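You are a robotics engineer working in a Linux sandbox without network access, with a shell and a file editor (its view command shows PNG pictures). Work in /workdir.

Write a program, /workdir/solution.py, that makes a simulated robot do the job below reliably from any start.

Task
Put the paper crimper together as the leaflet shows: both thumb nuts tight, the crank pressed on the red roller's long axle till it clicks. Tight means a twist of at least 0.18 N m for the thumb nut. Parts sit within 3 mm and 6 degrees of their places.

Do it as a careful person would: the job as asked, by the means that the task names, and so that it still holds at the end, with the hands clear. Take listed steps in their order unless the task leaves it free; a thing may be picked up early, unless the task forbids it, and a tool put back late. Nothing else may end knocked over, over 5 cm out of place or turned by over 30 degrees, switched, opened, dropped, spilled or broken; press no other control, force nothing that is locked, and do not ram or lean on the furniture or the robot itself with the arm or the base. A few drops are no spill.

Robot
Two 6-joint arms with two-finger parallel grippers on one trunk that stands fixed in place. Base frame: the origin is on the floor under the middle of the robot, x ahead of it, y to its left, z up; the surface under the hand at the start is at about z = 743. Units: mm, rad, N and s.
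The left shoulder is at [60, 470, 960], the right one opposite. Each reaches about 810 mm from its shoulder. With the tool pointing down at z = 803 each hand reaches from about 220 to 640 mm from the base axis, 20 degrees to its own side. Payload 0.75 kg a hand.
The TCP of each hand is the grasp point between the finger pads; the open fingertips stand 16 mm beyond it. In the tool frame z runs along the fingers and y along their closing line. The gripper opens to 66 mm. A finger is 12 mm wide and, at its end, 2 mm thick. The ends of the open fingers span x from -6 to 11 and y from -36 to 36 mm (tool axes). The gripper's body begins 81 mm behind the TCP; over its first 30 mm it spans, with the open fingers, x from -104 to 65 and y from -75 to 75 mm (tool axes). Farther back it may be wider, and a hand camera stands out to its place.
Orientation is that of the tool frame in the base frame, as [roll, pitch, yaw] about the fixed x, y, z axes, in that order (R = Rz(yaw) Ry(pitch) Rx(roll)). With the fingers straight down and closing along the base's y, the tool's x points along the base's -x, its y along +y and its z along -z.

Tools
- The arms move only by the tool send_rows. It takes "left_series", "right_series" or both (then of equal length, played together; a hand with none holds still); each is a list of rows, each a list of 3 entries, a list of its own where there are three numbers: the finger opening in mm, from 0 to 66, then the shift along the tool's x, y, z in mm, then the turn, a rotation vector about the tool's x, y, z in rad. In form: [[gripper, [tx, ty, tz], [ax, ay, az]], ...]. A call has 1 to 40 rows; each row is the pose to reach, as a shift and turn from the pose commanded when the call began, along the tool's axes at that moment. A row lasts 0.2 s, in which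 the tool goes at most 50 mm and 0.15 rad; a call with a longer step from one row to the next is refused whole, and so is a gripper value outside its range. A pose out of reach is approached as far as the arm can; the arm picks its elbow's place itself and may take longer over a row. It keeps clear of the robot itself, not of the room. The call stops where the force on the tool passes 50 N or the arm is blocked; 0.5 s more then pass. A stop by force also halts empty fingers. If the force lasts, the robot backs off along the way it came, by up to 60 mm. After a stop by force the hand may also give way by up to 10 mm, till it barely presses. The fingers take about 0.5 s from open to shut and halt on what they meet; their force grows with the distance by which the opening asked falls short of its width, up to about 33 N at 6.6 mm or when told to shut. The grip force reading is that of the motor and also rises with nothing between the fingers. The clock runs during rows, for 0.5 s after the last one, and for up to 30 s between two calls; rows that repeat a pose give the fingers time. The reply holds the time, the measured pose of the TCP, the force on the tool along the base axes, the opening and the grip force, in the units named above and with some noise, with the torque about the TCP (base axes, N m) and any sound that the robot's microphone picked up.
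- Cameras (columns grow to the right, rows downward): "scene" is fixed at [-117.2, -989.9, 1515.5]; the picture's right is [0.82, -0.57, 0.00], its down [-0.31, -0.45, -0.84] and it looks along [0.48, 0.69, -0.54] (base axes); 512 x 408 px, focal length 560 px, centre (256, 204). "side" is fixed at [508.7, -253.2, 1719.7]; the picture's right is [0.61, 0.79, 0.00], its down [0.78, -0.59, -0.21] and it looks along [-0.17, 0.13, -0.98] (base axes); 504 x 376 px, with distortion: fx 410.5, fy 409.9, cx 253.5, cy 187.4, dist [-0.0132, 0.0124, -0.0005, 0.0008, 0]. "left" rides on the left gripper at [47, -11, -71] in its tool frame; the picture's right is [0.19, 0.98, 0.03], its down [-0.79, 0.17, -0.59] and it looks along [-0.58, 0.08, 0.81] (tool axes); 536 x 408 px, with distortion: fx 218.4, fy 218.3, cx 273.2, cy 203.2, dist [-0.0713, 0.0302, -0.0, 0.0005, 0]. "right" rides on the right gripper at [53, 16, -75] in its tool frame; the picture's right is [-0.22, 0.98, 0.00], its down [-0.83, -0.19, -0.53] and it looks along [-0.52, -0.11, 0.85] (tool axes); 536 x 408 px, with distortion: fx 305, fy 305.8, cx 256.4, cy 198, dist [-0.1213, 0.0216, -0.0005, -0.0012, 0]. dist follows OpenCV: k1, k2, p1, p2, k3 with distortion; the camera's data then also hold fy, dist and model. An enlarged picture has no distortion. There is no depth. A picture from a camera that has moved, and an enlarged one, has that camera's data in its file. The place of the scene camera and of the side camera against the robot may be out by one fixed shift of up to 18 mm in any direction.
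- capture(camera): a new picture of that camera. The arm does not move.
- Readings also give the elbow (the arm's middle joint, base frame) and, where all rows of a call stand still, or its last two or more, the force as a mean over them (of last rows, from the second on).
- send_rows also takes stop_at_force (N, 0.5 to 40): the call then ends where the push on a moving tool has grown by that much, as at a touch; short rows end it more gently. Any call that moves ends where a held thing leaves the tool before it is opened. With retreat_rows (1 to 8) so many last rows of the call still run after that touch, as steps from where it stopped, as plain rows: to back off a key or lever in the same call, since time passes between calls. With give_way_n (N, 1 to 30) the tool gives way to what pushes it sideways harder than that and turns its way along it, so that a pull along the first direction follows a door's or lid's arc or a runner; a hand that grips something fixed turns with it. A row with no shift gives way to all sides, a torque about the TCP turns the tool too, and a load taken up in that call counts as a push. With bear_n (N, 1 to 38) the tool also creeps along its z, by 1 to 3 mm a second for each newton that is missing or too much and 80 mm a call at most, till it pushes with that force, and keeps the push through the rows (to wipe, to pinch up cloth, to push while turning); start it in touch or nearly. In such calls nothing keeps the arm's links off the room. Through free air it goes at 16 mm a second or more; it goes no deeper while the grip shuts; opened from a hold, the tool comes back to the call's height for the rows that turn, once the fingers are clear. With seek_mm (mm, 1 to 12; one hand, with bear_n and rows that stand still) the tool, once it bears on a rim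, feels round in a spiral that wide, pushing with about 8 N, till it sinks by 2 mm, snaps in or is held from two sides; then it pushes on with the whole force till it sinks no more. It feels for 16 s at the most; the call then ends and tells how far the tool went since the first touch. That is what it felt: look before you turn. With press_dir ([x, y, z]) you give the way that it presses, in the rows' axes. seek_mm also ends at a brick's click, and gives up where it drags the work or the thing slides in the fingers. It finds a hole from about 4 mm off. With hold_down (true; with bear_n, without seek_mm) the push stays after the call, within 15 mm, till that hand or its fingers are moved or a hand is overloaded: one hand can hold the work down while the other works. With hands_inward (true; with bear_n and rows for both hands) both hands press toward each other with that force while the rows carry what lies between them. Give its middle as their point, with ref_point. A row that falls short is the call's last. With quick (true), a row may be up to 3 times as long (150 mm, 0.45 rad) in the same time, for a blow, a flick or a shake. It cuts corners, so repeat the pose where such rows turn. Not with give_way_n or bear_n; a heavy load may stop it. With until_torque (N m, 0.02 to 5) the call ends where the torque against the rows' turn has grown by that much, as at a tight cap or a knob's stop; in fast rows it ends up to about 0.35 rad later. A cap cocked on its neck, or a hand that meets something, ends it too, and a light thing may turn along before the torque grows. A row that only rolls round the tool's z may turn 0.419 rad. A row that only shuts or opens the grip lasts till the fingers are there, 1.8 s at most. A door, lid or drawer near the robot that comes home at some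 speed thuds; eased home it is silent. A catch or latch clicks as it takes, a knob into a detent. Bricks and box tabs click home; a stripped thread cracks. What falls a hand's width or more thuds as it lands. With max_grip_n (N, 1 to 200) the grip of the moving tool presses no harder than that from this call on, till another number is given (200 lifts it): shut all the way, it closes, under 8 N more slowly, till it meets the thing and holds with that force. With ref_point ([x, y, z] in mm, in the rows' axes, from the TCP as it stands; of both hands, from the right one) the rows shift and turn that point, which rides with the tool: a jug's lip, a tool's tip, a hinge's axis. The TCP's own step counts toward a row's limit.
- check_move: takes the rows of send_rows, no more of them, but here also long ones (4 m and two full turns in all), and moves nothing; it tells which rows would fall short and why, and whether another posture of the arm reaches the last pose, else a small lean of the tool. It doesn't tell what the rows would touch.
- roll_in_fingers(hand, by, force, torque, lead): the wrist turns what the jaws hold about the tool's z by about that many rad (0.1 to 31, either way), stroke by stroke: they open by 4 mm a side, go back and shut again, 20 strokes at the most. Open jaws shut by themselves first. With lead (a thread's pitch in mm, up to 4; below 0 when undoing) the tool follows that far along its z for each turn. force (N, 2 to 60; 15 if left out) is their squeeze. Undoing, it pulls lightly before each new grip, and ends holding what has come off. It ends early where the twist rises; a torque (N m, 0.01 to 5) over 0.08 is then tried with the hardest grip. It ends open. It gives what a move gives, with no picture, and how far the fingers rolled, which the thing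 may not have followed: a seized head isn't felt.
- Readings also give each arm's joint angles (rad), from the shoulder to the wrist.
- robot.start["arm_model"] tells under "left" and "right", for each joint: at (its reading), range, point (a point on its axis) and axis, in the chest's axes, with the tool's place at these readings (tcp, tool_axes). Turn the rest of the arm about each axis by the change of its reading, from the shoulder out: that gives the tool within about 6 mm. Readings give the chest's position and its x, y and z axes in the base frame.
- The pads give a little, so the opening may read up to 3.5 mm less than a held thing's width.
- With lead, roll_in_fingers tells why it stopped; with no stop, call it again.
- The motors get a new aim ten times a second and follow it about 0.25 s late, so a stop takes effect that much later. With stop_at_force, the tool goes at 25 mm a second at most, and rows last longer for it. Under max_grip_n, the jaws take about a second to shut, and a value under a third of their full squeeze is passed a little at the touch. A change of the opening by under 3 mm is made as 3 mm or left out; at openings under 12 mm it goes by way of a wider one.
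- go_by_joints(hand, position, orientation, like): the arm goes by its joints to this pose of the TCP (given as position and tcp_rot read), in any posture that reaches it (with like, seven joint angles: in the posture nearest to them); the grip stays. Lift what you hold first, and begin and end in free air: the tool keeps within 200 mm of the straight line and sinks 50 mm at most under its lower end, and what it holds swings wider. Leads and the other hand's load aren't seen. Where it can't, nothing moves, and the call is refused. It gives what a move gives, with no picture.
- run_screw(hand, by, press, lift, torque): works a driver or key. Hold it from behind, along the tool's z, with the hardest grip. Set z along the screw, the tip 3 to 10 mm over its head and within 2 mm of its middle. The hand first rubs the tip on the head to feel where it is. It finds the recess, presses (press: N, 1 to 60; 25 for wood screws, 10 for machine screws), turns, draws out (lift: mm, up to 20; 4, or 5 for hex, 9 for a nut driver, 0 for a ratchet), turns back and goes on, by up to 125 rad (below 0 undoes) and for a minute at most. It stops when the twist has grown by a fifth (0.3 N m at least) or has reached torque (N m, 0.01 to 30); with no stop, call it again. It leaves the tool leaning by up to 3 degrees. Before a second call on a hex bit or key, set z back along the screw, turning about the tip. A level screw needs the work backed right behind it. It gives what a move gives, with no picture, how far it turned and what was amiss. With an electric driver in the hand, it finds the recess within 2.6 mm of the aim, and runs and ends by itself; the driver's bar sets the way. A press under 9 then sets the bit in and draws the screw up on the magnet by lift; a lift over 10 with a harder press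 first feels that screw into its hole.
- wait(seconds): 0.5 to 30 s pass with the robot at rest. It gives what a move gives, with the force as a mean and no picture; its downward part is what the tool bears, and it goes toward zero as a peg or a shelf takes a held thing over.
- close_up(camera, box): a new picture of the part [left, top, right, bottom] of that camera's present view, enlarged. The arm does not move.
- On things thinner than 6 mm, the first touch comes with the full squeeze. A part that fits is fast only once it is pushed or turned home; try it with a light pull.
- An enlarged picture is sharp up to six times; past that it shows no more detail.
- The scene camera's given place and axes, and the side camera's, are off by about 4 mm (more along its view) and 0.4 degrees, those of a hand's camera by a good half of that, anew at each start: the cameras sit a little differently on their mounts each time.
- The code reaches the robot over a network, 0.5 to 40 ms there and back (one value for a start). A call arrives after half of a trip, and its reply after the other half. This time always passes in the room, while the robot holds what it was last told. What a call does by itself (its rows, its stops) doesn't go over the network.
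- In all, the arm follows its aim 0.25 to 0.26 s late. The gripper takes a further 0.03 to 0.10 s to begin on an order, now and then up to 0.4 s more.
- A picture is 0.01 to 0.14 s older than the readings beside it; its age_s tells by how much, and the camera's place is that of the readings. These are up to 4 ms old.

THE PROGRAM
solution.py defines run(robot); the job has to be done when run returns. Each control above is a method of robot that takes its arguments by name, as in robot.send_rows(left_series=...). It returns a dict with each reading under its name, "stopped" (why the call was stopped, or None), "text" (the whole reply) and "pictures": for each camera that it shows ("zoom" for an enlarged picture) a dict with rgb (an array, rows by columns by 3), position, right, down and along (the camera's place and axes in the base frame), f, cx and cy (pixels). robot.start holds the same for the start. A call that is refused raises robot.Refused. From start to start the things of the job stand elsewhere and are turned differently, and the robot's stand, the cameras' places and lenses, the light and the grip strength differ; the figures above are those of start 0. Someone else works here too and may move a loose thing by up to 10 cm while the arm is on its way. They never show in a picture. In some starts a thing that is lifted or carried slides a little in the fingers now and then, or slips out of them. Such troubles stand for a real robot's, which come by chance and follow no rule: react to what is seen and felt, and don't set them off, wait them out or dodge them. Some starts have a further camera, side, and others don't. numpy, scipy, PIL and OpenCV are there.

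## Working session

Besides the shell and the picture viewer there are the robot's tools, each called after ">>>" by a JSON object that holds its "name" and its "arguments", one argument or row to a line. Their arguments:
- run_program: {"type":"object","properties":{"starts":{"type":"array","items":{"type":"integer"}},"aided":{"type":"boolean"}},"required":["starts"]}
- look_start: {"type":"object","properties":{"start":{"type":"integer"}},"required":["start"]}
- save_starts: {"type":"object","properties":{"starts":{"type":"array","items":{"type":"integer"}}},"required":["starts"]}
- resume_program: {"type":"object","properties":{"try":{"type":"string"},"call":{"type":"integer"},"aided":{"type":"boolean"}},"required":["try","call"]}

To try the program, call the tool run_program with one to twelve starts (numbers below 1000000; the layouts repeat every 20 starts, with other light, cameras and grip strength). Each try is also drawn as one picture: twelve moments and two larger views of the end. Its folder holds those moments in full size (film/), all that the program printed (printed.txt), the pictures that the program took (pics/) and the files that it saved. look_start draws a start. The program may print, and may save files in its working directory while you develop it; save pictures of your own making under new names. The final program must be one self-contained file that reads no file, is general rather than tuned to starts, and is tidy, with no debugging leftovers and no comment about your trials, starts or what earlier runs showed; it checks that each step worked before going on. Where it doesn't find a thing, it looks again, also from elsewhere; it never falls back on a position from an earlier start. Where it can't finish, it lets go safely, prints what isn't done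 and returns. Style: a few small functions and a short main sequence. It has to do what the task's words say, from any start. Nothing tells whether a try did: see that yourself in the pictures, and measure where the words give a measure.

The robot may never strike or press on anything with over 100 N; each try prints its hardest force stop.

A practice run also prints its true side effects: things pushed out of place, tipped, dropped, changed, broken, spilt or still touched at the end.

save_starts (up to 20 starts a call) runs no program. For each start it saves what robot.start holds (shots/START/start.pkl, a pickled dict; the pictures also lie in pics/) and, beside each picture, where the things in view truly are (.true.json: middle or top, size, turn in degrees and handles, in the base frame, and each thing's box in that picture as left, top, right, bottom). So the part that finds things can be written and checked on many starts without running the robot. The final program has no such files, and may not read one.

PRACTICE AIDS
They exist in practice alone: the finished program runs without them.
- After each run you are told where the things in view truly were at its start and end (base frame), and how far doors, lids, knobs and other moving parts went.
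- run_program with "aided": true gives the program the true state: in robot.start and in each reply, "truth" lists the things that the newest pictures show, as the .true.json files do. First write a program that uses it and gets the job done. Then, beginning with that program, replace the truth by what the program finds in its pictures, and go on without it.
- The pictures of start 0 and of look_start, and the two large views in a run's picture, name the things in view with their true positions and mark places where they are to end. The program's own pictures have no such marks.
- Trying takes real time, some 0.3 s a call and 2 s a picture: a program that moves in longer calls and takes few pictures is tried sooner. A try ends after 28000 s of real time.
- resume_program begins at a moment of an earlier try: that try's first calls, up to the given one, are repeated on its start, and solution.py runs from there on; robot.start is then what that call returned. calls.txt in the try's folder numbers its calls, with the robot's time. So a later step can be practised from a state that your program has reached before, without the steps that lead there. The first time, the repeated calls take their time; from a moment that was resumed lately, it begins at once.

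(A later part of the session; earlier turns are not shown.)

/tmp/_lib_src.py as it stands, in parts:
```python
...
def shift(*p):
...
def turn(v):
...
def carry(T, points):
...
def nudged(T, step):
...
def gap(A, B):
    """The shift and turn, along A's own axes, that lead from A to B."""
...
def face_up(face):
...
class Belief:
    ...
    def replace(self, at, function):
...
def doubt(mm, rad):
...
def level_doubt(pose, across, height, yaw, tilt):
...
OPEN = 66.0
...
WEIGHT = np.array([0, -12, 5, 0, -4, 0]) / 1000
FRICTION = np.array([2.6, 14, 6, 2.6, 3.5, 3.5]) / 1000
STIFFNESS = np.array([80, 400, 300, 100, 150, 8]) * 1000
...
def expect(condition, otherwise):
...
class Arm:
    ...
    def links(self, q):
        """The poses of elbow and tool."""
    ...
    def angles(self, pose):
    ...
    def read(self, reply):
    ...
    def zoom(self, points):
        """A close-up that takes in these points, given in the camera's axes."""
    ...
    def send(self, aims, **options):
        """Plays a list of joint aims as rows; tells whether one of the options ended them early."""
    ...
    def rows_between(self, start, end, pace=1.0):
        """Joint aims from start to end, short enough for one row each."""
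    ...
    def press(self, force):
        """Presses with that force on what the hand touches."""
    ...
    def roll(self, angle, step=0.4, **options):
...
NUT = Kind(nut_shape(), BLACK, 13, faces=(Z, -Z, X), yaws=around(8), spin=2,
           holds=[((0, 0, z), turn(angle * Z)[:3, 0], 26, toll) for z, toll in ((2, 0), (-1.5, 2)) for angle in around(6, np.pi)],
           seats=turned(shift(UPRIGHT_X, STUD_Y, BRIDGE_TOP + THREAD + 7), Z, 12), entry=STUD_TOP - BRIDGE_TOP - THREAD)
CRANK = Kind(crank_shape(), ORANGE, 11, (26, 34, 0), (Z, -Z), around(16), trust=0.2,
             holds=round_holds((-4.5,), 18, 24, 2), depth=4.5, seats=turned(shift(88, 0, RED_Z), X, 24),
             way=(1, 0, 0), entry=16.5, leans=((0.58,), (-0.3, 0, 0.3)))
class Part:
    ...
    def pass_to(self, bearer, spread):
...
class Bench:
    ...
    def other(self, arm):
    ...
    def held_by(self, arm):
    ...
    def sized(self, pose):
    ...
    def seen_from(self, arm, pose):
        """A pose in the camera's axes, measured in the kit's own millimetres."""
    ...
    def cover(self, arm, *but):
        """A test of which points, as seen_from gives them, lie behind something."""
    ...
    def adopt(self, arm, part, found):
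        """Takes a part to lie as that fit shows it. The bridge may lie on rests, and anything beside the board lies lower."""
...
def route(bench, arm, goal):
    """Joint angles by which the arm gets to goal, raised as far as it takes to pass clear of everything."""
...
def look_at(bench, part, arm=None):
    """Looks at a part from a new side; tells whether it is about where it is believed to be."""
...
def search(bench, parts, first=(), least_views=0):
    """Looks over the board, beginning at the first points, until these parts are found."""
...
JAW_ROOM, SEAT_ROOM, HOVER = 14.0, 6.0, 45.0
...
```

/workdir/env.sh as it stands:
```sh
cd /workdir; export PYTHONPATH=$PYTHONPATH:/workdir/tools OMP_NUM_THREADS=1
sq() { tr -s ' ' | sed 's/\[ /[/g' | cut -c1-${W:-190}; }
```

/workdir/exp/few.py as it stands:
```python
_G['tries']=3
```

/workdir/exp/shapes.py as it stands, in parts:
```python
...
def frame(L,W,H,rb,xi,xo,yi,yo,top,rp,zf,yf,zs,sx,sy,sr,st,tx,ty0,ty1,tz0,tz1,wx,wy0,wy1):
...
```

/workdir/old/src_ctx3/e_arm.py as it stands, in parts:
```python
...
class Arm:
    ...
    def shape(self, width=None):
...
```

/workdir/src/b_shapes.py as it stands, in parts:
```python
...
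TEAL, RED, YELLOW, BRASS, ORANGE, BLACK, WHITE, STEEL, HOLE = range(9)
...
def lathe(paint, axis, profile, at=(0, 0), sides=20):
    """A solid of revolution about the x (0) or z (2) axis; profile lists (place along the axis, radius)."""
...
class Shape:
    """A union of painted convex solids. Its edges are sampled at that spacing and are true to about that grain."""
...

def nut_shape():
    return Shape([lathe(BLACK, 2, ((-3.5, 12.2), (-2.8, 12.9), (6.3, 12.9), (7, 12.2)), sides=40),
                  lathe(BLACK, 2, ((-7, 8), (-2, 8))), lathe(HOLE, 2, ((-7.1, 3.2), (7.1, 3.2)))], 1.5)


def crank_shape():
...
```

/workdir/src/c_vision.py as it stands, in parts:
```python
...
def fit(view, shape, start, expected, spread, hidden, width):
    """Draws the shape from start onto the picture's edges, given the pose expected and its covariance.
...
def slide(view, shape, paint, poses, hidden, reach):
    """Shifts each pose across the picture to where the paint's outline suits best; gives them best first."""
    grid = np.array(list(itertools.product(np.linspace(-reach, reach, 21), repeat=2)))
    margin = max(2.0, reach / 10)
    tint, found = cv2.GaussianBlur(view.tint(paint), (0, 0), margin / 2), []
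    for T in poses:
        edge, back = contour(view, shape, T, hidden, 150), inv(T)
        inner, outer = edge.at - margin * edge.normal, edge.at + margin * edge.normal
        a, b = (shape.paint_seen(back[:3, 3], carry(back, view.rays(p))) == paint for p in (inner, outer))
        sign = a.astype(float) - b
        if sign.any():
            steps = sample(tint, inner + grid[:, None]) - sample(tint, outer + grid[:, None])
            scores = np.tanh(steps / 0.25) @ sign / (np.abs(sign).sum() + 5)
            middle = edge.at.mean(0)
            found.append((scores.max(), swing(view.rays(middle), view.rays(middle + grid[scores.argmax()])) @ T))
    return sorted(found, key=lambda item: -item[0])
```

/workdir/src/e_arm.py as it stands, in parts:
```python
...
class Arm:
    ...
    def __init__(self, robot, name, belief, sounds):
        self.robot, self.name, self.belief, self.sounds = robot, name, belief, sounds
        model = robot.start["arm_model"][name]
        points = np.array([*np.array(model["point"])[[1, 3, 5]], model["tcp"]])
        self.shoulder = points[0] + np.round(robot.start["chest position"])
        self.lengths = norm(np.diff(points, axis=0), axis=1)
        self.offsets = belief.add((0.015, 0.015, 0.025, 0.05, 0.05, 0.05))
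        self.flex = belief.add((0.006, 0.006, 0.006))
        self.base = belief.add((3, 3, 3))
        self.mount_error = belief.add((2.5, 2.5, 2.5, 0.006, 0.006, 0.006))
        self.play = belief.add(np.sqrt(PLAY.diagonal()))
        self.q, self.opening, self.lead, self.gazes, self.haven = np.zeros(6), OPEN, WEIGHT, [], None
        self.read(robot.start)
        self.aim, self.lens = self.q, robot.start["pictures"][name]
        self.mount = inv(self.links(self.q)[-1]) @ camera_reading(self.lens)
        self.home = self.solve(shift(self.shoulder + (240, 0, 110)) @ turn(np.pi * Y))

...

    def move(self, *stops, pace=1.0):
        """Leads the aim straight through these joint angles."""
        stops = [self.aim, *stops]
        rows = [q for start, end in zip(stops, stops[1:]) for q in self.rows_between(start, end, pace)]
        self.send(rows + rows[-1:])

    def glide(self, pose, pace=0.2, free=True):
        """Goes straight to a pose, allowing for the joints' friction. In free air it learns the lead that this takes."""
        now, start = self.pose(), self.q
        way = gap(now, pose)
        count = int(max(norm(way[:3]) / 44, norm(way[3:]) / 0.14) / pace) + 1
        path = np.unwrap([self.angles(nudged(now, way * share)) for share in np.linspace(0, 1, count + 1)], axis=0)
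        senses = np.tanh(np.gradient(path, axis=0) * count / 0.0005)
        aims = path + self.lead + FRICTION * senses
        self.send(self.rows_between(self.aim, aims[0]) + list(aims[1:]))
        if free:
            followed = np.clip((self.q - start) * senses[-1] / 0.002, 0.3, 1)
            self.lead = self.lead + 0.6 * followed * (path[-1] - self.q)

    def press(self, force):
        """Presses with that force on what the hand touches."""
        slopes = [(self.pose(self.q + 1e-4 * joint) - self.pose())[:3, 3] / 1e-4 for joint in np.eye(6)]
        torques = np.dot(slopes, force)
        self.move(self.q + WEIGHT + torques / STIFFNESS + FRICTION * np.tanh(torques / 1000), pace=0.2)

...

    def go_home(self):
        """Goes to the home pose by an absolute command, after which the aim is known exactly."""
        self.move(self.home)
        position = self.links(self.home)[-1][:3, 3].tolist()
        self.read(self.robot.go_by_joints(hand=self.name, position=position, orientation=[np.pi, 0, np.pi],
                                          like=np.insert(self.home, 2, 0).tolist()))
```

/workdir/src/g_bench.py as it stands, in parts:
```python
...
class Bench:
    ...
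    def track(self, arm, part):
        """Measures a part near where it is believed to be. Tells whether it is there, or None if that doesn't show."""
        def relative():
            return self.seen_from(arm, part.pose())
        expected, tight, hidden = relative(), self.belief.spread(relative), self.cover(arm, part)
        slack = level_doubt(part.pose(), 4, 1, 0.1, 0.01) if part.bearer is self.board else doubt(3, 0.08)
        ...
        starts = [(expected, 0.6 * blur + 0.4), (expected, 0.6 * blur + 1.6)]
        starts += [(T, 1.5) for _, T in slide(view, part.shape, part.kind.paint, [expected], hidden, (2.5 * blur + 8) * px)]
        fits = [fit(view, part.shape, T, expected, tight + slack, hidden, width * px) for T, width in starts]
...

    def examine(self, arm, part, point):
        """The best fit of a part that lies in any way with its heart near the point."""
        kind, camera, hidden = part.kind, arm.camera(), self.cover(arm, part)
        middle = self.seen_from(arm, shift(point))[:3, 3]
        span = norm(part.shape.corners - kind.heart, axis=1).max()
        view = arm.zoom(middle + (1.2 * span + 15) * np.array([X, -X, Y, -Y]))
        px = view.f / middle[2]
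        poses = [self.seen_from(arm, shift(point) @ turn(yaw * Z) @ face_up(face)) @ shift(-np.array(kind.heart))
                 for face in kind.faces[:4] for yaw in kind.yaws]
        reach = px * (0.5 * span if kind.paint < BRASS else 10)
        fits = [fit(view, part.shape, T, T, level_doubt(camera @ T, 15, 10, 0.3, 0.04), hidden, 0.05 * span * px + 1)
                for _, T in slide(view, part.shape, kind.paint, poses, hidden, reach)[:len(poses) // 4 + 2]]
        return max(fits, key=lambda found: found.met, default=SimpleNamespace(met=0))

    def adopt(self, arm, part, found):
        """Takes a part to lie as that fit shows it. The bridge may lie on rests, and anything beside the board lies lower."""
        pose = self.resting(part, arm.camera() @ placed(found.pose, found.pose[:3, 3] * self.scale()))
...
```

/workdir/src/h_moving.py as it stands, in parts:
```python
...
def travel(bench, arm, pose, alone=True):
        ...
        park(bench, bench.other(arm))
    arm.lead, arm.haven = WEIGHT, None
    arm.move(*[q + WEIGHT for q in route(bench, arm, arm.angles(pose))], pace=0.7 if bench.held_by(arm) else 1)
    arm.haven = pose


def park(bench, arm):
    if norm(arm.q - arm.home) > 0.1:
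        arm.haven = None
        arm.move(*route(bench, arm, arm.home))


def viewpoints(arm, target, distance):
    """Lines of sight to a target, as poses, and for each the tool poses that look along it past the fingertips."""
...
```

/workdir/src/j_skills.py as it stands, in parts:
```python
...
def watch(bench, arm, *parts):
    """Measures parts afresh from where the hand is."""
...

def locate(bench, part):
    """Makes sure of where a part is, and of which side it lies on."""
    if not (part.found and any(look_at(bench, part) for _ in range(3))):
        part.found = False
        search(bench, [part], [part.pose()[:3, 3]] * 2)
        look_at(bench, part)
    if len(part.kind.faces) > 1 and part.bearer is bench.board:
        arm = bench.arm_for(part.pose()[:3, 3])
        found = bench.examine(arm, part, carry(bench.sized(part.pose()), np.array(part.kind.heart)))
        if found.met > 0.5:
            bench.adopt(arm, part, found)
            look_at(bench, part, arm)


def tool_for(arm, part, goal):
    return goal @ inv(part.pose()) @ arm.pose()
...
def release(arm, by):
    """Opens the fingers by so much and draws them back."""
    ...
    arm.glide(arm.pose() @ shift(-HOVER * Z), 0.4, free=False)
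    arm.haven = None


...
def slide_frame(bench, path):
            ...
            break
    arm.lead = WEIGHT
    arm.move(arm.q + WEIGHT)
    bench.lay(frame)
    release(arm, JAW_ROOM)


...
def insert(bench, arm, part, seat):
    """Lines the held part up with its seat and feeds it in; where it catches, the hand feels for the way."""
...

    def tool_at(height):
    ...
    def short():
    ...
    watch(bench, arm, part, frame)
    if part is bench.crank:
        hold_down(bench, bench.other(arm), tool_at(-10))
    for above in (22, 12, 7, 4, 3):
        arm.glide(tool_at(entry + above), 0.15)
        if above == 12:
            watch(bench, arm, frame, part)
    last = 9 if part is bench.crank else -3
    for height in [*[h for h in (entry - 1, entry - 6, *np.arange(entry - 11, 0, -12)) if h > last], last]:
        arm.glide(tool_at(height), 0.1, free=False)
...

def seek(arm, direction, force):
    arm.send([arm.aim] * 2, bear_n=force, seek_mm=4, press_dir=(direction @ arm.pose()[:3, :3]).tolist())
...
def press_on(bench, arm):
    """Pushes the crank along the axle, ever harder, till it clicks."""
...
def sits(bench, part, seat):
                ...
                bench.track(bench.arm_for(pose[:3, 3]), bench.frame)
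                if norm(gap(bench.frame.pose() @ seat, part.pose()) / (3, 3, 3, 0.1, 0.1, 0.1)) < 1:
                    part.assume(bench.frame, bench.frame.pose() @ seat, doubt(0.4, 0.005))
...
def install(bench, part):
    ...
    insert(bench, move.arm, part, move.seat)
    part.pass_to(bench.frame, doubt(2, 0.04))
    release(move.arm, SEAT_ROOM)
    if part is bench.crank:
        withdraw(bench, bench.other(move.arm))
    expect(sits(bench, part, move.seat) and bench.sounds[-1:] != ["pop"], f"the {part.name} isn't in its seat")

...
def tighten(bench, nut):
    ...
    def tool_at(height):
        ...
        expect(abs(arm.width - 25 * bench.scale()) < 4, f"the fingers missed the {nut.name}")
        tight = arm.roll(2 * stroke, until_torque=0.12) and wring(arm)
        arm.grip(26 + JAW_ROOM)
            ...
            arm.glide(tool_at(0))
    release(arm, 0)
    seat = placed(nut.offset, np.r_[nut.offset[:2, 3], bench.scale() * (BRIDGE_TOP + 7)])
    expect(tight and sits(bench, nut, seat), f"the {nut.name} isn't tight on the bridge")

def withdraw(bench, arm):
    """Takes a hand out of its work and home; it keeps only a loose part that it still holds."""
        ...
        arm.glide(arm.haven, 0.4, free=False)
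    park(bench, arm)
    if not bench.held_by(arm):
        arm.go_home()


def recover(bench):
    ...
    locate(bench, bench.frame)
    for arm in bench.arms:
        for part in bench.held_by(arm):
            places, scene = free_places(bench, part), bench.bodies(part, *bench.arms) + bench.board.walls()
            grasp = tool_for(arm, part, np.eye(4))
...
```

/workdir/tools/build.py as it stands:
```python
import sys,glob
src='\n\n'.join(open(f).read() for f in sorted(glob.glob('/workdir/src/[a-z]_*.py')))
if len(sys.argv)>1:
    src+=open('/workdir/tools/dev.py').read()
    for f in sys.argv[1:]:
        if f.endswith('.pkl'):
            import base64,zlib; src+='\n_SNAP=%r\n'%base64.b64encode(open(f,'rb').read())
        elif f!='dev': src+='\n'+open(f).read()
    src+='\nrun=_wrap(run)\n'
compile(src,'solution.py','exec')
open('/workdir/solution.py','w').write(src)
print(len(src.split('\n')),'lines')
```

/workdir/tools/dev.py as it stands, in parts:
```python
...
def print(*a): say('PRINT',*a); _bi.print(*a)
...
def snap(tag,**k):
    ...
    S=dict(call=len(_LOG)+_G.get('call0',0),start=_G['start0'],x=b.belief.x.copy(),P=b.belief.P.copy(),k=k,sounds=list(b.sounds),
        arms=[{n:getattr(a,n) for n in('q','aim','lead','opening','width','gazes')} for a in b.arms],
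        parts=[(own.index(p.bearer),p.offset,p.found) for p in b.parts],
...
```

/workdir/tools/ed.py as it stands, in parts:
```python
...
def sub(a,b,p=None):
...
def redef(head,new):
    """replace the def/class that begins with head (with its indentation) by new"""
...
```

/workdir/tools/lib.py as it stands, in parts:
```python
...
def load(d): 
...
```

View /workdir/view/a.png

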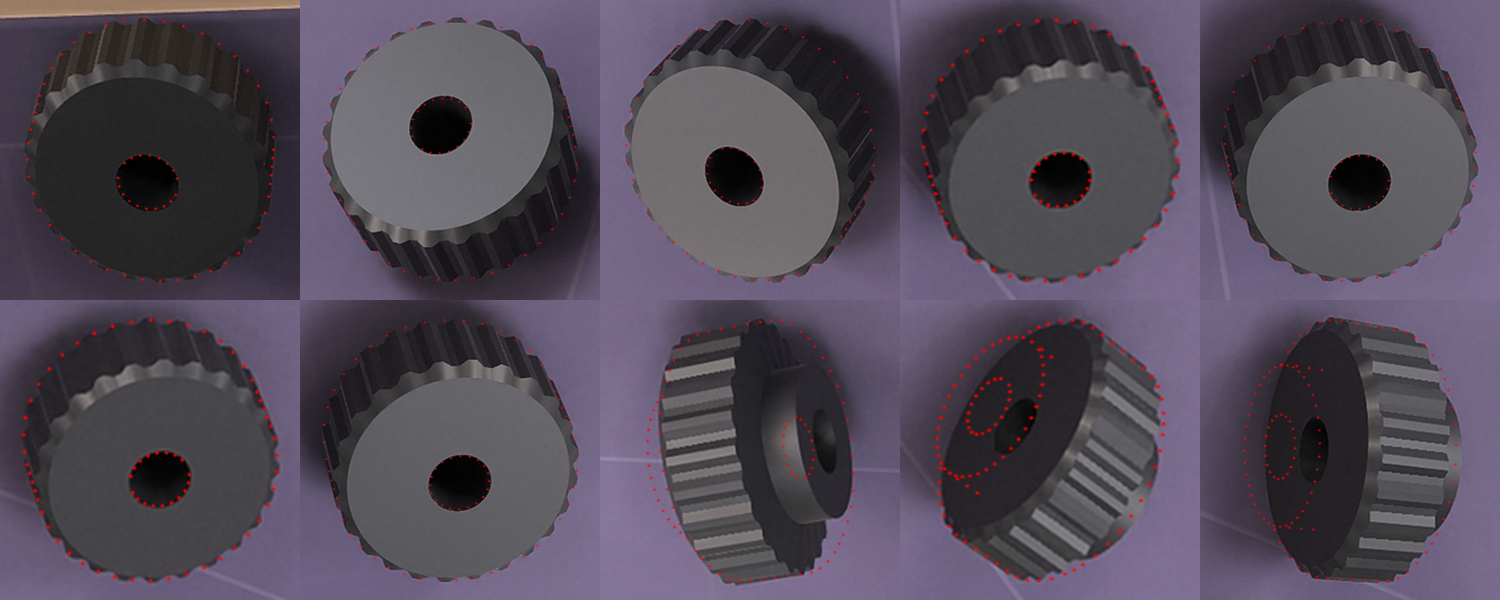

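```bash
. /workdir/env.sh; W=150 tools/lg 18 87 186 199; echo;  W=120 tools/lg 18 87 690 713 | grep -v "saw frame"
```

```text
[186] glide [-0.8 0.7 -1.5 0.2 0.4 -0.2] [1. 0. -6.]
[188] saw yellow roller met 0.76 shown 0.65 chi 1 off [-0.6 -0.1 0.1 2.1 -0.5 0.2]
[189] saw frame met 0.89 shown 0.15 chi 2 off [0.1 -0.3 0.1 0. -0.2 -0.2]
[190] glide [-2.8 3.7 -11.9 1.2 0.9 -0.] [1. -1. 1.]
[191] glide [-0.7 1. -3.5 0.3 0.2 -0.] [6. -9. -2.]
[192] saw frame met 0.88 shown 0.17 chi 5 off [-0.1 0.2 -0.5 0.3 -0.4 -0.]
[193] saw yellow roller met 0.79 shown 0.64 chi 0 off [-0.1 -0. -0.1 0.6 -0.1 -0.]
[194] glide [0.5 0.5 -1.8 -0. -0.2 -0.1] [-0. 0. 1.]
[195] glide [-0.5 0.5 -2.4 0.2 0.2 0.] [-6. 9. -1.]
[196] glide [1.1 -0.1 0.6 0.1 -0.3 -0.] [5. -7. -3.]
[197] glide [0.6 -1.3 4.1 -0.3 -0.2 -0.2] [0. -2. 6.]
[198] TEXT the left tool went since the first touch: [0.1, -0.2, -6.8]|stopped in row 2 (left hand): it sank and bears again, or is held from two side
[198] PRINT Trouble: the yellow roller doesn't go in
[199] grip 27.3

[690] roll 2.39 0.01
[693] saw nut met 0.68 shown 1.00 chi 2 off [-1. -0.8 -1.1 0.2 -0.1 4.]
[694] glide [-1.6 2.2 -1.1 0.5 0.4 0.2] [-3. 4. -2.]
[695] grip 23.3
[696] TEXT stopped in row 12 (left hand): the torque grew by the amount asked*
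[696] roll 1.44 -0.16
[698] roll 1.45 0.2
[699] roll 1.5 0.28
[700] roll 1.55 0.32
[701] roll 1.61 0.36
[702] roll 1.67 0.41
[706] glide [-6.8 -6.8 9.4 -1. -0.5 -0.1] [2. -1. -5.]
[707] glide [-7.9 -6.1 9.3 -1.1 -0.6 -0.1] [2. -2. -4.]
[709] saw nut met 0.77 shown 0.97 chi 10 off [-5.3 7. 4.7 -2.3 1.3 -4.6]
[712] saw nut met 0.65 shown 1.00 chi 8 off [-0.2 3.6 1. 0.9 -0.4 3.2]
[713] SITS first nut True let go at [0.3 -0.1 2. 0. -0. -0.] seen [0.1 -0.1 0.3 -0.9 -0.4 -0.1]
[713] SNAP install_secondnut 713
```

```bash
. /workdir/env.sh; cat > tools/mv.py <<'E'
from lib import *
D=load(f'runs/{int(sys.argv[1]):03d}_start{sys.argv[2]}'); np.set_printoptions(precision=0)
for a,b in zip(sys.argv[3::2],sys.argv[4::2]):
  for k in range(int(a),int(b)+1):
    m=D['log'][k-1].get('move')
    if m: print(k,m['arm'][0],len(m['aims']),'daim',((m['aims'][-1]-m['a0'])*1e3).round().astype(int),'dq',((m['q']-m['q0'])*1e3).round().astype(int),'aim-q',((m['aims'][-1]-m['q'])*1e3).round().astype(int),'lead',(m['lead']*1e3).round().astype(int))
E
python tools/mv.py 18 87 178 197 655 707 | sq | grep -v "daim \[0 0 0 0 0"; W=100 tools/lg 18 87 132 350 | grep -E "glide|PLAN|TEXT" | awk '{printf "%s %s %s %s %s| ",$1,($2=="glide"?"":$2),$3,$4,$5} END{print ""}' | sed 's/\[//g; s/\]//g'
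```

```text
178 l 8 daim [-174 -91 285 177 -447 -986] dq [-172 -62 267 170 -439 -977] aim-q [-1 -33 4 1 -8 -5] lead [0 -12 5 0 -4 0]
180 l 3 daim [-12 79 -7 -10 -67 0] dq [-14 48 8 -5 -80 -9] aim-q [0 -3 -10 -4 0 3] lead [0 -12 5 0 -4 0]
182 l 3 daim [-3 36 -7 -3 -28 12] dq [-4 32 1 -3 -33 9] aim-q [0 -1 -16 -3 1 4] lead [2 -15 3 -1 1 4]
183 l 2 daim [-2 22 -5 -3 -17 -6] dq [0 26 -10 -4 -9 3] aim-q [-1 -5 -11 -2 -6 -5] lead [2 -15 1 0 3 2]
184 l 2 daim [-2 10 -6 0 -14 0] dq [-2 11 -6 0 -14 -1] aim-q [-1 -6 -11 -2 -6 -3] lead [2 -17 -3 0 -1 1]
186 l 4 daim [5 -118 -20 25 118 -24] dq [1 -89 -20 17 116 -21] aim-q [1 -37 -9 4 -4 -7] lead [2 -19 -4 0 -2 1]
187 l 12 daim [-390 291 -813 137 504 -750] dq [-389 258 -801 141 492 -752] aim-q [1 -4 -20 0 8 -4] lead [0 -12 5 0 -4 0]
190 l 4 daim [4 17 78 -5 -84 11] dq [2 20 68 -3 -77 3] aim-q [2 -9 -7 0 -5 3] lead [0 -12 5 0 -4 0]
191 l 3 daim [-3 -27 10 6 -26 -7] dq [0 0 7 2 -26 -1] aim-q [-1 -36 -4 4 -5 -4] lead [0 -18 -6 1 -3 0]
194 l 2 daim [4 35 -3 -6 -10 8] dq [1 3 8 3 -21 2] aim-q [2 -4 -14 -1 3 1] lead [0 -19 -8 2 -2 -1]
195 l 2 daim [-4 3 -7 -3 4 -7] dq [0 6 0 -4 0 -1] aim-q [-2 -8 -21 0 7 -4] lead [0 -19 -13 1 3 -1]
196 l 2 daim [1 -29 5 6 -9 4] dq [-1 0 -6 7 0 -1] aim-q [0 -36 -10 -2 -3 0] lead [0 -20 -13 2 3 -1]
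197 l 3 daim [2 31 19 -9 -11 3] dq [0 0 3 -6 -7 4] aim-q [2 -5 6 -4 -7 -1] lead [0 -21 -10 -2 3 -1]
657 l 3 daim [3 3 56 -3 -69 -2] dq [4 -1 47 -5 -65 -5] aim-q [1 -31 0 0 -3 -3] lead [0 -12 5 0 -4 0]
658 l 2 daim [-6 35 18 7 -32 7] dq [-1 12 20 5 -32 3] aim-q [-3 -7 -1 2 -3 1] lead [-1 -14 -1 2 -2 1]
659 l 2 daim [1 -28 6 -7 -13 -8] dq [0 0 9 -2 -11 -5] aim-q [-2 -36 -4 -2 -5 -1] lead [-1 -18 -5 0 0 -1]
660 l 2 daim [-1 3 1 3 -9 9] dq [-1 0 2 0 -17 5] aim-q [-2 -33 -5 1 3 3] lead [-1 -19 -8 0 -1 1]
676 l 2 daim [-3 25 6 -3 -2 -4] dq [-1 2 8 -3 0 -12] aim-q [-3 -9 -7 -1 -2 0] lead [-1 -19 -8 0 4 0]
682 l 2 daim [4 -27 -13 6 -3 -2] dq [2 -7 -2 0 -2 -3] aim-q [1 -32 -17 5 0 -5] lead [-1 -20 -11 1 3 2]
688 l 2 daim [-3 -2 20 -5 -4 -4] dq [-1 -1 15 -4 3 -9] aim-q [-2 -33 0 -3 -4 -1] lead [-1 -19 -11 1 3 0]
694 l 2 daim [2 10 10 0 -1 -2] dq [1 -1 9 -2 7 -7] aim-q [1 -21 -7 0 -4 1] lead [-1 -19 -8 1 3 1]
697 l 3 daim [0 17 23 0 -4 0] dq [0 -5 8 0 -9 -7] aim-q [0 22 14 -1 5 7] lead [-1 -19 -11 1 -1 3]
703 l 2 daim [0 -35 -8 1 -9 -73] dq [0 0 1 0 -1 2] aim-q [0 -12 4 0 -3 -2] lead [-1 -19 -11 1 -1 3]
706 l 3 daim [-2 -34 -50 1 47 5] dq [-18 -28 -34 -1 42 -15] aim-q [16 -19 -10 2 1 19] lead [-1 -19 -11 1 -1 3]
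707 l 4 daim [-19 -42 -111 -1 133 -14] dq [-20 -43 -109 0 131 -17] aim-q [17 -18 -12 1 3 22] lead [-1 -19 -11 1 -1 3]
135 PLAN red roller left| 138  -2.1 3. -5.3| 140  -0.5 1.9 -1.9| 141  -1. 0.2 -1.2| 142  -0.2 0.1 -0.6| 144  -0.6 1.9 -2.6| 148  -3.4 2.2 -10.9| 149  -1.1 2.5 -5.2| 152  0.5 -1.6 -1.9| 153  0.1 0.2 -0.8| 154  -0.1 0.6 -1.7| 155  0.3 1.1 0.| 156  -0.5 0.3 -2.8| 157  -0.2 0.4 -0.| 158  -0.4 0.5 -0.5| 159  -0.4 0.6 0.8| 160  0.2 -0.6 2.7| 161  -0.1 -0.6 4.1| 163  -0.4 0.8 -2.9| 164  0.5 1.7 -1.8| 177 PLAN yellow roller left| 180  -2.8 0.7 -4.4| 182  -3.9 2.2 -3.2| 183  -3.4 2.8 -3.6| 184  -1.3 1.2 -2.| 186  -0.8 0.7 -1.5| 190  -2.8 3.7 -11.9| 191  -0.7 1. -3.5| 194  0.5 0.5 -1.8| 195  -0.5 0.5 -2.4| 196  1.1 -0.1 0.6| 197  0.6 -1.3 4.1| 198 TEXT the left tool| 200  -0. -1.6 6.8| 210  -2.8 -2.1 2.| 211  0.3 -0.2 1.4| 212  0.9 -1.7 2.3| 214  -0.3 -0.8 2.4| 215  -0.5 -0.8 1.7| 217 PLAN yellow roller left| 220  -1.2 -2.8 3.2| 222  -0.3 -0.9 0.9| 223  0.1 0.1 -0.4| 224  -0.5 -0.6 -0.1| 226  -0.7 0.4 0.7| 230  -0.5 0.9 2.3| 231  0.3 -0.4 0.8| 234  0.6 0.2 2.2| 235  0.4 -0. -1.4| 236  -0.4 1.7 -4.8| 237  0.2 0.5 0.1| 238  -0. 0.4 0.8| 239  0.1 0.3 2.9| 240  0.1 0.2 2.4| 241  -0. 0.1 4.5| 243  -0.8 1.3 -2.4| 244  0.4 -0.8 0.9| 253 PLAN first block right| 256  -4.6 -1.1 -8.5| 258  -1.2 -1. -2.3| 259  -0.4 -0.3 -2.2| 260  1.1 0.1 1.7| 262  -0.8 -0.4 -4.4| 266  -1.3 -2.5 -8.2| 267  0.2 -1.8 -2.| 270  -0.9 0.6 -3.3| 271  0. -0.1 -1.9| 272  0. -0.2 -1.1| 273  0.1 -0. 1.8| 274  0.3 0.8 1.7| 275  0.6 0.6 1.8| 276  0.1 0.3 1.7| 277  0.3 0.3 2.4| 279  0.2 -0.6 -0.3| 280  0.6 0.8 -0.5| 288 PLAN second block right| 291  -4.4 -3.8 -7.2| 293  -2.3 -0.5 -3.8| 294  -1.2 -0.7 -0.4| 295  -0. -0.3 -0.1| 297  -0.3 -0.1 -2.3| 301  -0.8 -3.3 -9.2| 302  0.1 -0.9 -2.9| 305  -1.6 -0.4 -5.|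 306  -0.6 1. -3.| 307  -0. 0. -2.5| 308  -0.1 0.2 1.5| 309  1.1 -0.5 0.9| 310  0.2 0.7 2.| 311  0.6 -0.3 1.5| 312  0.4 0.3 1.9| 314  -1.2 -0.1 -0.7| 315  -1.1 -0.9 -0.3| 322 PLAN bridge right 598.6| 325  -3.8 -1.3 -9.1| 327  -0.4 -0.4 -5.2| 328  -1.6 -0.7 -1.7| 329  1. 0.3 -0.3| 331  -3.2 -1.8 -5.2| 335  -0.8 -2.8 -9.4| 336  -1.2 0.1 -3.9| 339  1.4 -1.5 -0.9| 340  -1.6 -0.1 -2.5| 341  -1.1 -0.8 -2.7| 342  -0.6 -0.5 1.4| 343  -0.6 0.5 -2.1| 344  -0.1 0.7 2.8| 345  0.3 0.5 4.2| 347  1.1 0.2 0.| 348  0.9 -0.7 -1.3| 
```

```bash
. /workdir/env.sh; cat > /tmp/p.py <<'E'
from ed import *
redef('def nut_shape(','''
def nut_shape():
    return Shape([lathe(BLACK, 2, ((-2.5, 12.2), (-1.8, 12.9), (6.3, 12.9), (7, 12.2)), sides=40),
                  lathe(BLACK, 2, ((-7, 8), (-1, 8))), lathe(HOLE, 2, ((-7.1, 3.4), (7.1, 3.4)))], 1.5, 0.5)
''')
sub('''        self.q, self.opening, self.lead, self.gazes, self.haven = np.zeros(6), OPEN, WEIGHT, [], None''',
'''        self.q, self.opening, self.gazes, self.haven = np.zeros(6), OPEN, [], None
        self.lead, self.friction = WEIGHT, FRICTION''')
redef('    def move(','''
    def learn_lead(self, start, senses):
        """Learns from a free move, which took the joints from start in these senses, how far their aims have to lead."""
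        followed = np.clip((self.q - start) * senses / 0.002, 0.3, 1)
        error = followed * (self.aim - self.q - self.lead - self.friction * senses)
        self.lead = self.lead + 0.6 * error
        self.friction = np.clip(self.friction + 0.08 * error * senses, 0.5 * FRICTION, 2 * FRICTION)

    def move(self, *stops, pace=1.0):
        """Goes through free air by way of these joint angles."""
        start = [self.q, *stops][-2]
        senses = np.tanh((stops[-1] - start) / 0.0005)
        aims = [self.aim] + [q + self.lead + self.friction * senses for q in stops]
        rows = [q for a, b in zip(aims, aims[1:]) for q in self.rows_between(a, b, pace)]
        self.send(rows[:-1] + self.rows_between([self.aim, *rows][-2], rows[-1], 0.4))
        self.learn_lead(start, senses)
''')
redef('    def glide(','''
    def glide(self, pose, pace=0.2, free=True):
        """Goes straight to a pose."""
        now, start = self.pose(), self.q
        way = gap(now, pose)
        count = int(max(norm(way[:3]) / 44, norm(way[3:]) / 0.14) / pace) + 1
        path = np.unwrap([self.angles(nudged(now, way * share)) for share in np.linspace(0, 1, count + 1)], axis=0)
        senses = np.tanh(np.gradient(path, axis=0) * count / 0.0005)
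        aims = path + self.lead + self.friction * senses
        self.send(self.rows_between(self.aim, aims[0]) + list(aims[1:]))
        if free:
            self.learn_lead(start, senses[-1])
''')
sub("self.move(self.q + WEIGHT + torques / STIFFNESS + FRICTION * np.tanh(torques / 1000), pace=0.2)",
    "self.send(self.rows_between(self.aim, self.q + self.lead + torques / STIFFNESS + self.friction * np.tanh(torques / 1000), 0.2))")
redef('    def go_home(','''
    def go_home(self):
        """Goes the last bit home by an absolute command, after which the aim is known exactly."""
        position = self.links(self.home)[-1][:3, 3].tolist()
        self.read(self.robot.go_by_joints(hand=self.name, position=position, orientation=[np.pi, 0, np.pi],
                                          like=np.insert(self.home, 2, 0).tolist()))
        self.aim = self.home
''')
sub('''    arm.lead, arm.haven = WEIGHT, None
    arm.move(*[q + WEIGHT for q in route(bench, arm, arm.angles(pose))], pace''','''    arm.haven = None
    arm.move(*route(bench, arm, arm.angles(pose)), pace''')
redef('def park(','''
def park(bench, arm):
    if norm(arm.q - arm.home) > 0.1:
        arm.haven = None
        arm.move(*route(bench, arm, arm.home))
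        arm.go_home()
''')
sub('''    for arm in bench.arms:
        arm.go_home()
''','''    for arm in bench.arms:
        park(bench, arm)
''')
sub('''    park(bench, arm)
    if not bench.held_by(arm):
        arm.go_home()
''','''    park(bench, arm)
''')
redef('    def examine(','''
    def examine(self, arm, part, point):
        """The best fit of a part that lies in any way with its heart near the point."""
        kind, camera, hidden = part.kind, arm.camera(), self.cover(arm, part)
        middle = self.seen_from(arm, shift(point))[:3, 3]
        span = norm(part.shape.corners - kind.heart, axis=1).max()
        view = arm.zoom(middle + (1.2 * span + 15) * np.array([X, -X, Y, -Y]))
        px, fits = view.f / middle[2], [(0, SimpleNamespace(met=0))]
        for k, face in enumerate(kind.faces[:4]):
            lying = [shift(point) @ turn(yaw * Z) @ face_up(face) for yaw in kind.yaws]
            poses = [self.seen_from(arm, T) @ shift(-np.array(kind.heart)) for T in lying]
            for T in slide(view, part.shape, kind.paint, poses, hidden, px * max(0.5 * span, 10))[:len(poses) // 4 + 1]:
                found = fit(view, part.shape, T, T, level_doubt(camera @ T, 15, 10, 0.3, 0.03), hidden, 0.05 * span * px + 1)
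                fits.append((found.met - 0.02 * min(k, 1), found))
        return max(fits, key=lambda item: item[0])[1]
''')
sub("    return sorted(found, key=lambda item: -item[0])","    return [T for _, T in sorted(found, key=lambda item: -item[0])]")
sub("[(T, 1.5) for _, T in slide(","[(T, 1.5) for T in slide(")
redef('def locate(','''
def locate(bench, part):
    """Makes sure of where a part is, and of which side it lies on."""
    if not (part.found and any(look_at(bench, part) for _ in range(2))):
        part.found = False
        search(bench, [part], [part.pose()[:3, 3]] * 2)
        look_at(bench, part)
    for _ in range(3 if len(part.kind.faces) > 1 and part.bearer is bench.board else 0):
        arm = max(bench.arms, key=lambda arm: norm(arm.q - arm.home))
        found = bench.examine(arm, part, carry(bench.sized(part.pose()), np.array(part.kind.heart)))
        if found.met > 0.5:
            bench.adopt(arm, part, found)
        if look_at(bench, part, arm):
            break
''')
sub('''    arm.haven = None
    for pose in [*poses''','''    arm.haven, unloaded = None, (arm.lead, arm.friction)
    for pose in [*poses''')
sub('''    arm.lead = WEIGHT
    arm.move(arm.q + WEIGHT)
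''','''    arm.lead, arm.friction = unloaded
    arm.press(0 * Z)
''')
sub("    arm.move(arm.q + WEIGHT)\n    return np.mean","    arm.press(0 * Z)\n    return np.mean")
sub("arm.roll(2 * stroke, until_torque=0.12)","arm.roll(2 * stroke, 0.15, until_torque=0.1)")
s=open('src/j_skills.py').read(); a=s.index("    for above in (22, 12, 7, 4, 3):"); b=s.index("def seek(")
s=s[:a]+'''    for height in (entry + 26, entry + 14):
        arm.glide(tool_at(height), 0.15)
    watch(bench, arm, frame, part)
    seeks, enough = 0, {CRANK: entry - 4, NUT: 3.5}.get(part.kind, 2.5)
    while height > enough - 7:
        height = max(min(height, short()) - (4.5 if height > entry - 8 else 10), enough - 7)
        arm.glide(tool_at(height), 0.1, free=height > entry + 2)
        if short() > height + 7:
            if part is bench.crank:
                break
            expect(seeks < 3, f"the {part.name} doesn't go in")
            seek(arm, -frame.pose()[:3, :3] @ way, 8)
            seeks, height = seeks + 1, short()


'''+s[b:]
s=s.replace('''    part.pass_to(bench.frame, doubt(2, 0.04))
    release(move.arm, SEAT_ROOM)
    if part is bench.crank:
        withdraw(bench, bench.other(move.arm))
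''','''    if part is bench.crank:
        press_on(bench, move.arm)
    part.pass_to(bench.frame, doubt(2, 0.04))
    release(move.arm, SEAT_ROOM)
    park(bench, move.arm)
    if part is bench.crank:
        withdraw(bench, bench.other(move.arm))
''').replace("/ (3, 3, 3, 0.1, 0.1, 0.1)","/ (4, 4, 4, 0.1, 0.1, 0.1)").replace("    release(arm, 0)\n","    release(arm, 0)\n    park(bench, arm)\n")
open('src/j_skills.py','w').write(s)
sub("('q','aim','lead','opening','width','gazes')","('q','aim','lead','friction','haven','opening','width','gazes')",'tools/dev.py')
E
python /tmp/p.py; python tools/build.py exp/few.py
cat > tools/ev <<'E'
#!/bin/bash
# main events of a run
W=${W:-175} /workdir/tools/lg "$@" | grep -E "PLAN|SLID|SITS.*False|PRINT|MISSED False|Error|TEXT" | grep -v "torque grew" | sed 's/up \[-\?0. -\?0. 1.\] //; s/-0\. /0 /g; s/\. / /g; s/\.\]/]/g; s/ w [0-9.]* / /; s/the \(left\|right\) tool went since the first touch//; s/stopped in row//'
E
chmod +x tools/ev
```

```text
1656 lines
```

>>> {"name": "run_program", "arguments": {
  "starts": [87,100,109],
  "aided": true
}}

```text
start 87: the program ran to its end; ended at 994 s after 617 calls; force stops 1, the hardest at 50 N; side effects: none; picture: runs/019_start87/film.png
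truly, at the start (base frame, mm): crimper frame middle [525.0, 29.0, 820.0], turned 91.0 degrees; red fluted roller middle [338.0, 153.0, 770.0], turned 20.0 degrees; yellow fluted roller middle [418.0, 184.0, 770.0], turned 14.0 degrees; bearing block middle [449.0, -179.0, 768.0], turned -170.0 degrees; bearing block middle [522.0, -150.0, 768.0], turned -101.0 degrees; top bridge middle [595.0, -228.0, 767.0], turned 109.0 degrees; thumb nut middle [590.0, -108.0, 763.0], turned -47.0 degrees; thumb nut middle [366.0, -192.0, 763.0], turned -155.0 degrees; hand crank middle [523.0, 211.0, 765.0], turned -128.0 degrees; purple project board middle [475.0, -35.0, 756.0], turned -75.0 degrees; blue cloth middle [764.0, -913.0, 748.0], its own corners [[522.0, -767.0, 748.0], [618.0, -1155.0, 748.0], [1006.0, -1059.0, 748.0], [910.0, -670.0, 748.0]], 100% lying open
truly, at the end (base frame, mm): crimper frame middle [375.0, -34.0, 820.0], turned 123.0 degrees; red fluted roller middle [370.0, -27.0, 807.0], turned 33.0 degrees; yellow fluted roller middle [375.0, -35.0, 835.0], turned -147.0 degrees; bearing block middle [341.0, 18.0, 850.0], turned 123.0 degrees; bearing block middle [409.0, -87.0, 850.0], turned -57.0 degrees; top bridge middle [376.0, -34.0, 867.0], turned 123.0 degrees; thumb nut middle [419.0, -80.0, 877.0], turned -134.0 degrees; thumb nut middle [332.0, 12.0, 877.0], turned 102.0 degrees; hand crank middle [310.0, 37.0, 811.0], turned -147.0 degrees
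Trouble: the left arm stopped: stopped in row 1 (left hand): the force on the tool passed its limit at 50 N (the readings are from after the stop); the commanded pose is now the measured one

start 100: the program ran to its end; ended at 311 s after 188 calls; force stops 0; side effects: crimper upper is still touched; picture: runs/019_start100/film.png
truly, at the start (base frame, mm): crimper frame middle [386.0, -377.0, 817.0], turned 109.0 degrees; red fluted roller middle [386.0, 82.0, 767.0], turned 1.0 degrees; yellow fluted roller middle [473.0, 82.0, 766.0], turned 46.0 degrees; bearing block middle [556.0, -370.0, 764.0], turned -26.0 degrees; bearing block middle [439.0, -292.0, 764.0], turned -23.0 degrees; top bridge middle [503.0, -364.0, 764.0], turned 80.0 degrees; thumb nut middle [517.0, -86.0, 759.0], turned -68.0 degrees; thumb nut middle [536.0, -208.0, 759.0], turned 166.0 degrees; hand crank middle [559.0, 76.0, 761.0], turned 37.0 degrees; purple project board middle [446.0, -148.0, 751.0], turned -97.0 degrees
truly, at the end (base frame, mm): crimper frame middle [343.0, -108.0, 817.0], turned 89.0 degrees; red fluted roller middle [343.0, -98.0, 804.0], turned -1.0 degrees; yellow fluted roller middle [296.0, 476.0, 1055.0], turned 144.0 degrees; bearing block middle [556.0, -369.0, 764.0], turned -26.0 degrees; bearing block middle [439.0, -292.0, 764.0], turned -23.0 degrees; top bridge middle [503.0, -364.0, 764.0], turned 80.0 degrees; thumb nut middle [517.0, -86.0, 759.0], turned -68.0 degrees; thumb nut middle [536.0, -208.0, 759.0], turned 166.0 degrees; hand crank middle [559.0, 77.0, 761.0], turned 37.0 degrees
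Trouble: the yellow roller doesn't go in
Trouble: there is no place to set it down
Trouble: there is no place to set it down
Not fitted: yellow roller, first block, second block, bridge, first nut, second nut, crank

start 109: the program ran to its end; ended at 1046 s after 627 calls; force stops 0; side effects: none; picture: runs/019_start109/film.png
truly, at the start (base frame, mm): crimper frame middle [453.0, -51.0, 815.0], turned -12.0 degrees; red fluted roller middle [377.0, 222.0, 765.0], turned 19.0 degrees; yellow fluted roller middle [292.0, 202.0, 765.0], turned 22.0 degrees; bearing block middle [349.0, -300.0, 762.0], turned 73.0 degrees; bearing block middle [477.0, -177.0, 762.0], turned -39.0 degrees; top bridge middle [528.0, -214.0, 762.0], turned -83.0 degrees; thumb nut middle [294.0, -115.0, 757.0], turned 127.0 degrees; thumb nut middle [346.0, -213.0, 757.0], turned -124.0 degrees; hand crank middle [470.0, 252.0, 759.0], turned 70.0 degrees; purple project board middle [405.0, -7.0, 750.0], turned -83.0 degrees; crimper leaflet middle [682.0, 58.0, 874.0], turned -81.0 degrees
truly, at the end (base frame, mm): crimper frame middle [387.0, -31.0, 815.0], turned 113.0 degrees; red fluted roller middle [384.0, -23.0, 802.0], turned 23.0 degrees; yellow fluted roller middle [387.0, -31.0, 831.0], turned 23.0 degrees; bearing block middle [362.0, 27.0, 846.0], turned 113.0 degrees; bearing block middle [412.0, -89.0, 846.0], turned -67.0 degrees; top bridge middle [387.0, -31.0, 863.0], turned -67.0 degrees; thumb nut middle [352.0, 23.0, 874.0], turned 117.0 degrees; thumb nut middle [423.0, -85.0, 874.0], turned -78.0 degrees; hand crank middle [334.0, 52.0, 806.0], turned -157.0 degrees
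Trouble: the left arm stopped: stopped in row 2 (left hand): the held thing left the tool; the commanded pose is now the measured one
```

```bash
. /workdir/env.sh; for s in 87 100 109; do echo == $s; tools/ev 19 $s | cut -c1-150; done; ls runs/019_start87/film | tail -4
```

```text
== 87
[91] SLIDE [531 24] 91 to [375 -38] 120 12
[118] SLID [373 -37] 121
[126] PLAN red roller left [339.5 159.9 770.1] lean [13.8 -6.8] [9.9 22.8] seat [373 -36]
[164] PLAN yellow roller left [423.9 181.2 770.6] lean [-2.4 9.6] [9.9 -0] seat [374 -36]
[201] PLAN first block right [526.2 -154.9 767.5] lean [0 0] [0 0] seat [406 -90]
[237] PLAN second block right [453.2 -182.4 767.7] lean [1.7 -9.9] [0 9.9] seat [342 17]
[272] PLAN bridge right [598.5 -232.6 767.8] lean [3.1 -9.5] [-9.9 -0] seat [374 -36]
[308] PLAN first nut right [369.8 -195.4 767.4] up [-0.1 0.1 -1] lean [-0.3 -6.4] [0 -0] place [438 -300]
[330] PLAN first nut right [438.2 -298.8 764.2] up [0 0 -1] lean [24.5 27.2] [21.8 -37.8] place [438 -312]
[349] MISSED False first nut by right ['0.24/1.00', '0.38/1.00', '0.38/1.00']
[354] MISSED False first nut by right ['0.40/1.00', '0.43/1.00', '0.42/1.00']
[357] PLAN first nut right [438.8 -310 770.6] up [1 0 0] lean [21.6 -37.9] [-36.6 0] seat [332 12]
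[423] TEXT  1 (left hand): the force on the tool passed its limit at 50 N (the readings are from after the stop)*
[423] PRINT Trouble: the left arm stopped:  1 (left hand): the force on the tool passed its limit at 50 N (the readings are from after the stop); the 
[477] PLAN second nut right [593.1 -113.4 763.6] lean [-17.6 -8.3] [9.7 16.9] seat [416 -86]
[575] PLAN crank left [549.6 211.6 764.8] lean [-15.3 12.2] [19.5 -13.9] seat [331 29]
[603] TEXT : [0.8, -0.4, 0.1]|heard: snap| 2 (left hand): it sank and bears again, or is held from two sides*
== 100
[56] SLIDE [384 -378] 108 to [338 -100] 90 22
[91] SLID [339 -100] 90
[97] PLAN red roller left [387.1 92.2 768.6] lean [-1.2 -9.8] [9.9 41.7] seat [339 -100]
[138] PLAN yellow roller left [473.4 79.6 768.9] lean [-13.9 13.8] [19.5 11.1] seat [341 -105]
[160] TEXT : [-0.1, 0.8, -5.6]| 2 (left hand): it sank and bears again, or is held from two sides*
[162] TEXT : [0.7, -0.7, -6.2]| 2 (left hand): it sank and bears again, or is held from two sides*
[164] TEXT : [0.3, -0.5, -8.1]| 2 (left hand): it sank and bears again, or is held from two sides*
[165] PRINT Trouble: the yellow roller doesn't go in
[172] PRINT Trouble: there is no place to set it down
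[179] PRINT Trouble: there is no place to set it down
[179] PRINT Not fitted: yellow roller, first block, second block, bridge, first nut, second nut, crank
== 109
[67] SLIDE [455 -46] -11 to [375 -25] 120 9
[89] SLID [374 -22] 120
[95] PLAN red roller left [373.8 217.2 767.5] lean [-1.4 9.8] [9.9 22.8] seat [375 -21]
[134] PLAN yellow roller left [290.1 206.1 768] lean [10.2 11.4] [9.9 -0] seat [375 -21]
[158] TEXT : [0.3, 0.0, -9.0]| 2 (left hand): it sank and bears again, or is held from two sides*
[160] TEXT : [0.8, -0.9, -1.9]
[180] PLAN first block right [478.4 -172 764.7] lean [0 -0] [0 -0] seat [411 -86]
[216] PLAN second block right [351.7 -298 764.3] lean [-9.5 2.7] [0 9.9] seat [351 26]
[251] PLAN bridge right [530.2 -208.2 764] lean [-0.2 0.1] [0 -0] seat [381 -30]
[290] PLAN first nut right [348.5 -210.3 760] lean [0 0] [0 0] seat [421 -80]
[398] PLAN second nut right [294.6 -113.4 760] lean [-4.3 -8.9] [-4.9 8.6] seat [347 13]
[515] PLAN crank left [449.5 244.9 762.2] lean [18.3 -6.7] [19.5 -13.9] seat [351 49]
[542] TEXT : [5.2, -19.0, 14.0]| 2 (left hand): the held thing left the tool*
[542] PRINT Trouble: the left arm stopped:  2 (left hand): the held thing left the tool; the commanded pose is now the measured one
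[563] PLAN crank left [331.6 95.8 761.7] lean [-27.9 -5.5] [-24.7 -14.3] place [462 225]
[585] PLAN crank left [464.4 224.5 762.2] lean [16.9 9.6] [19.5 -13.9] seat [352 49]
[613] TEXT : [0.9, -1.6, 0.4]|heard: snap| 2 (left hand): it sank and bears again, or is held from two sides*
08_567s.png
09_778s.png
10_865s.png
11_994s.png
```

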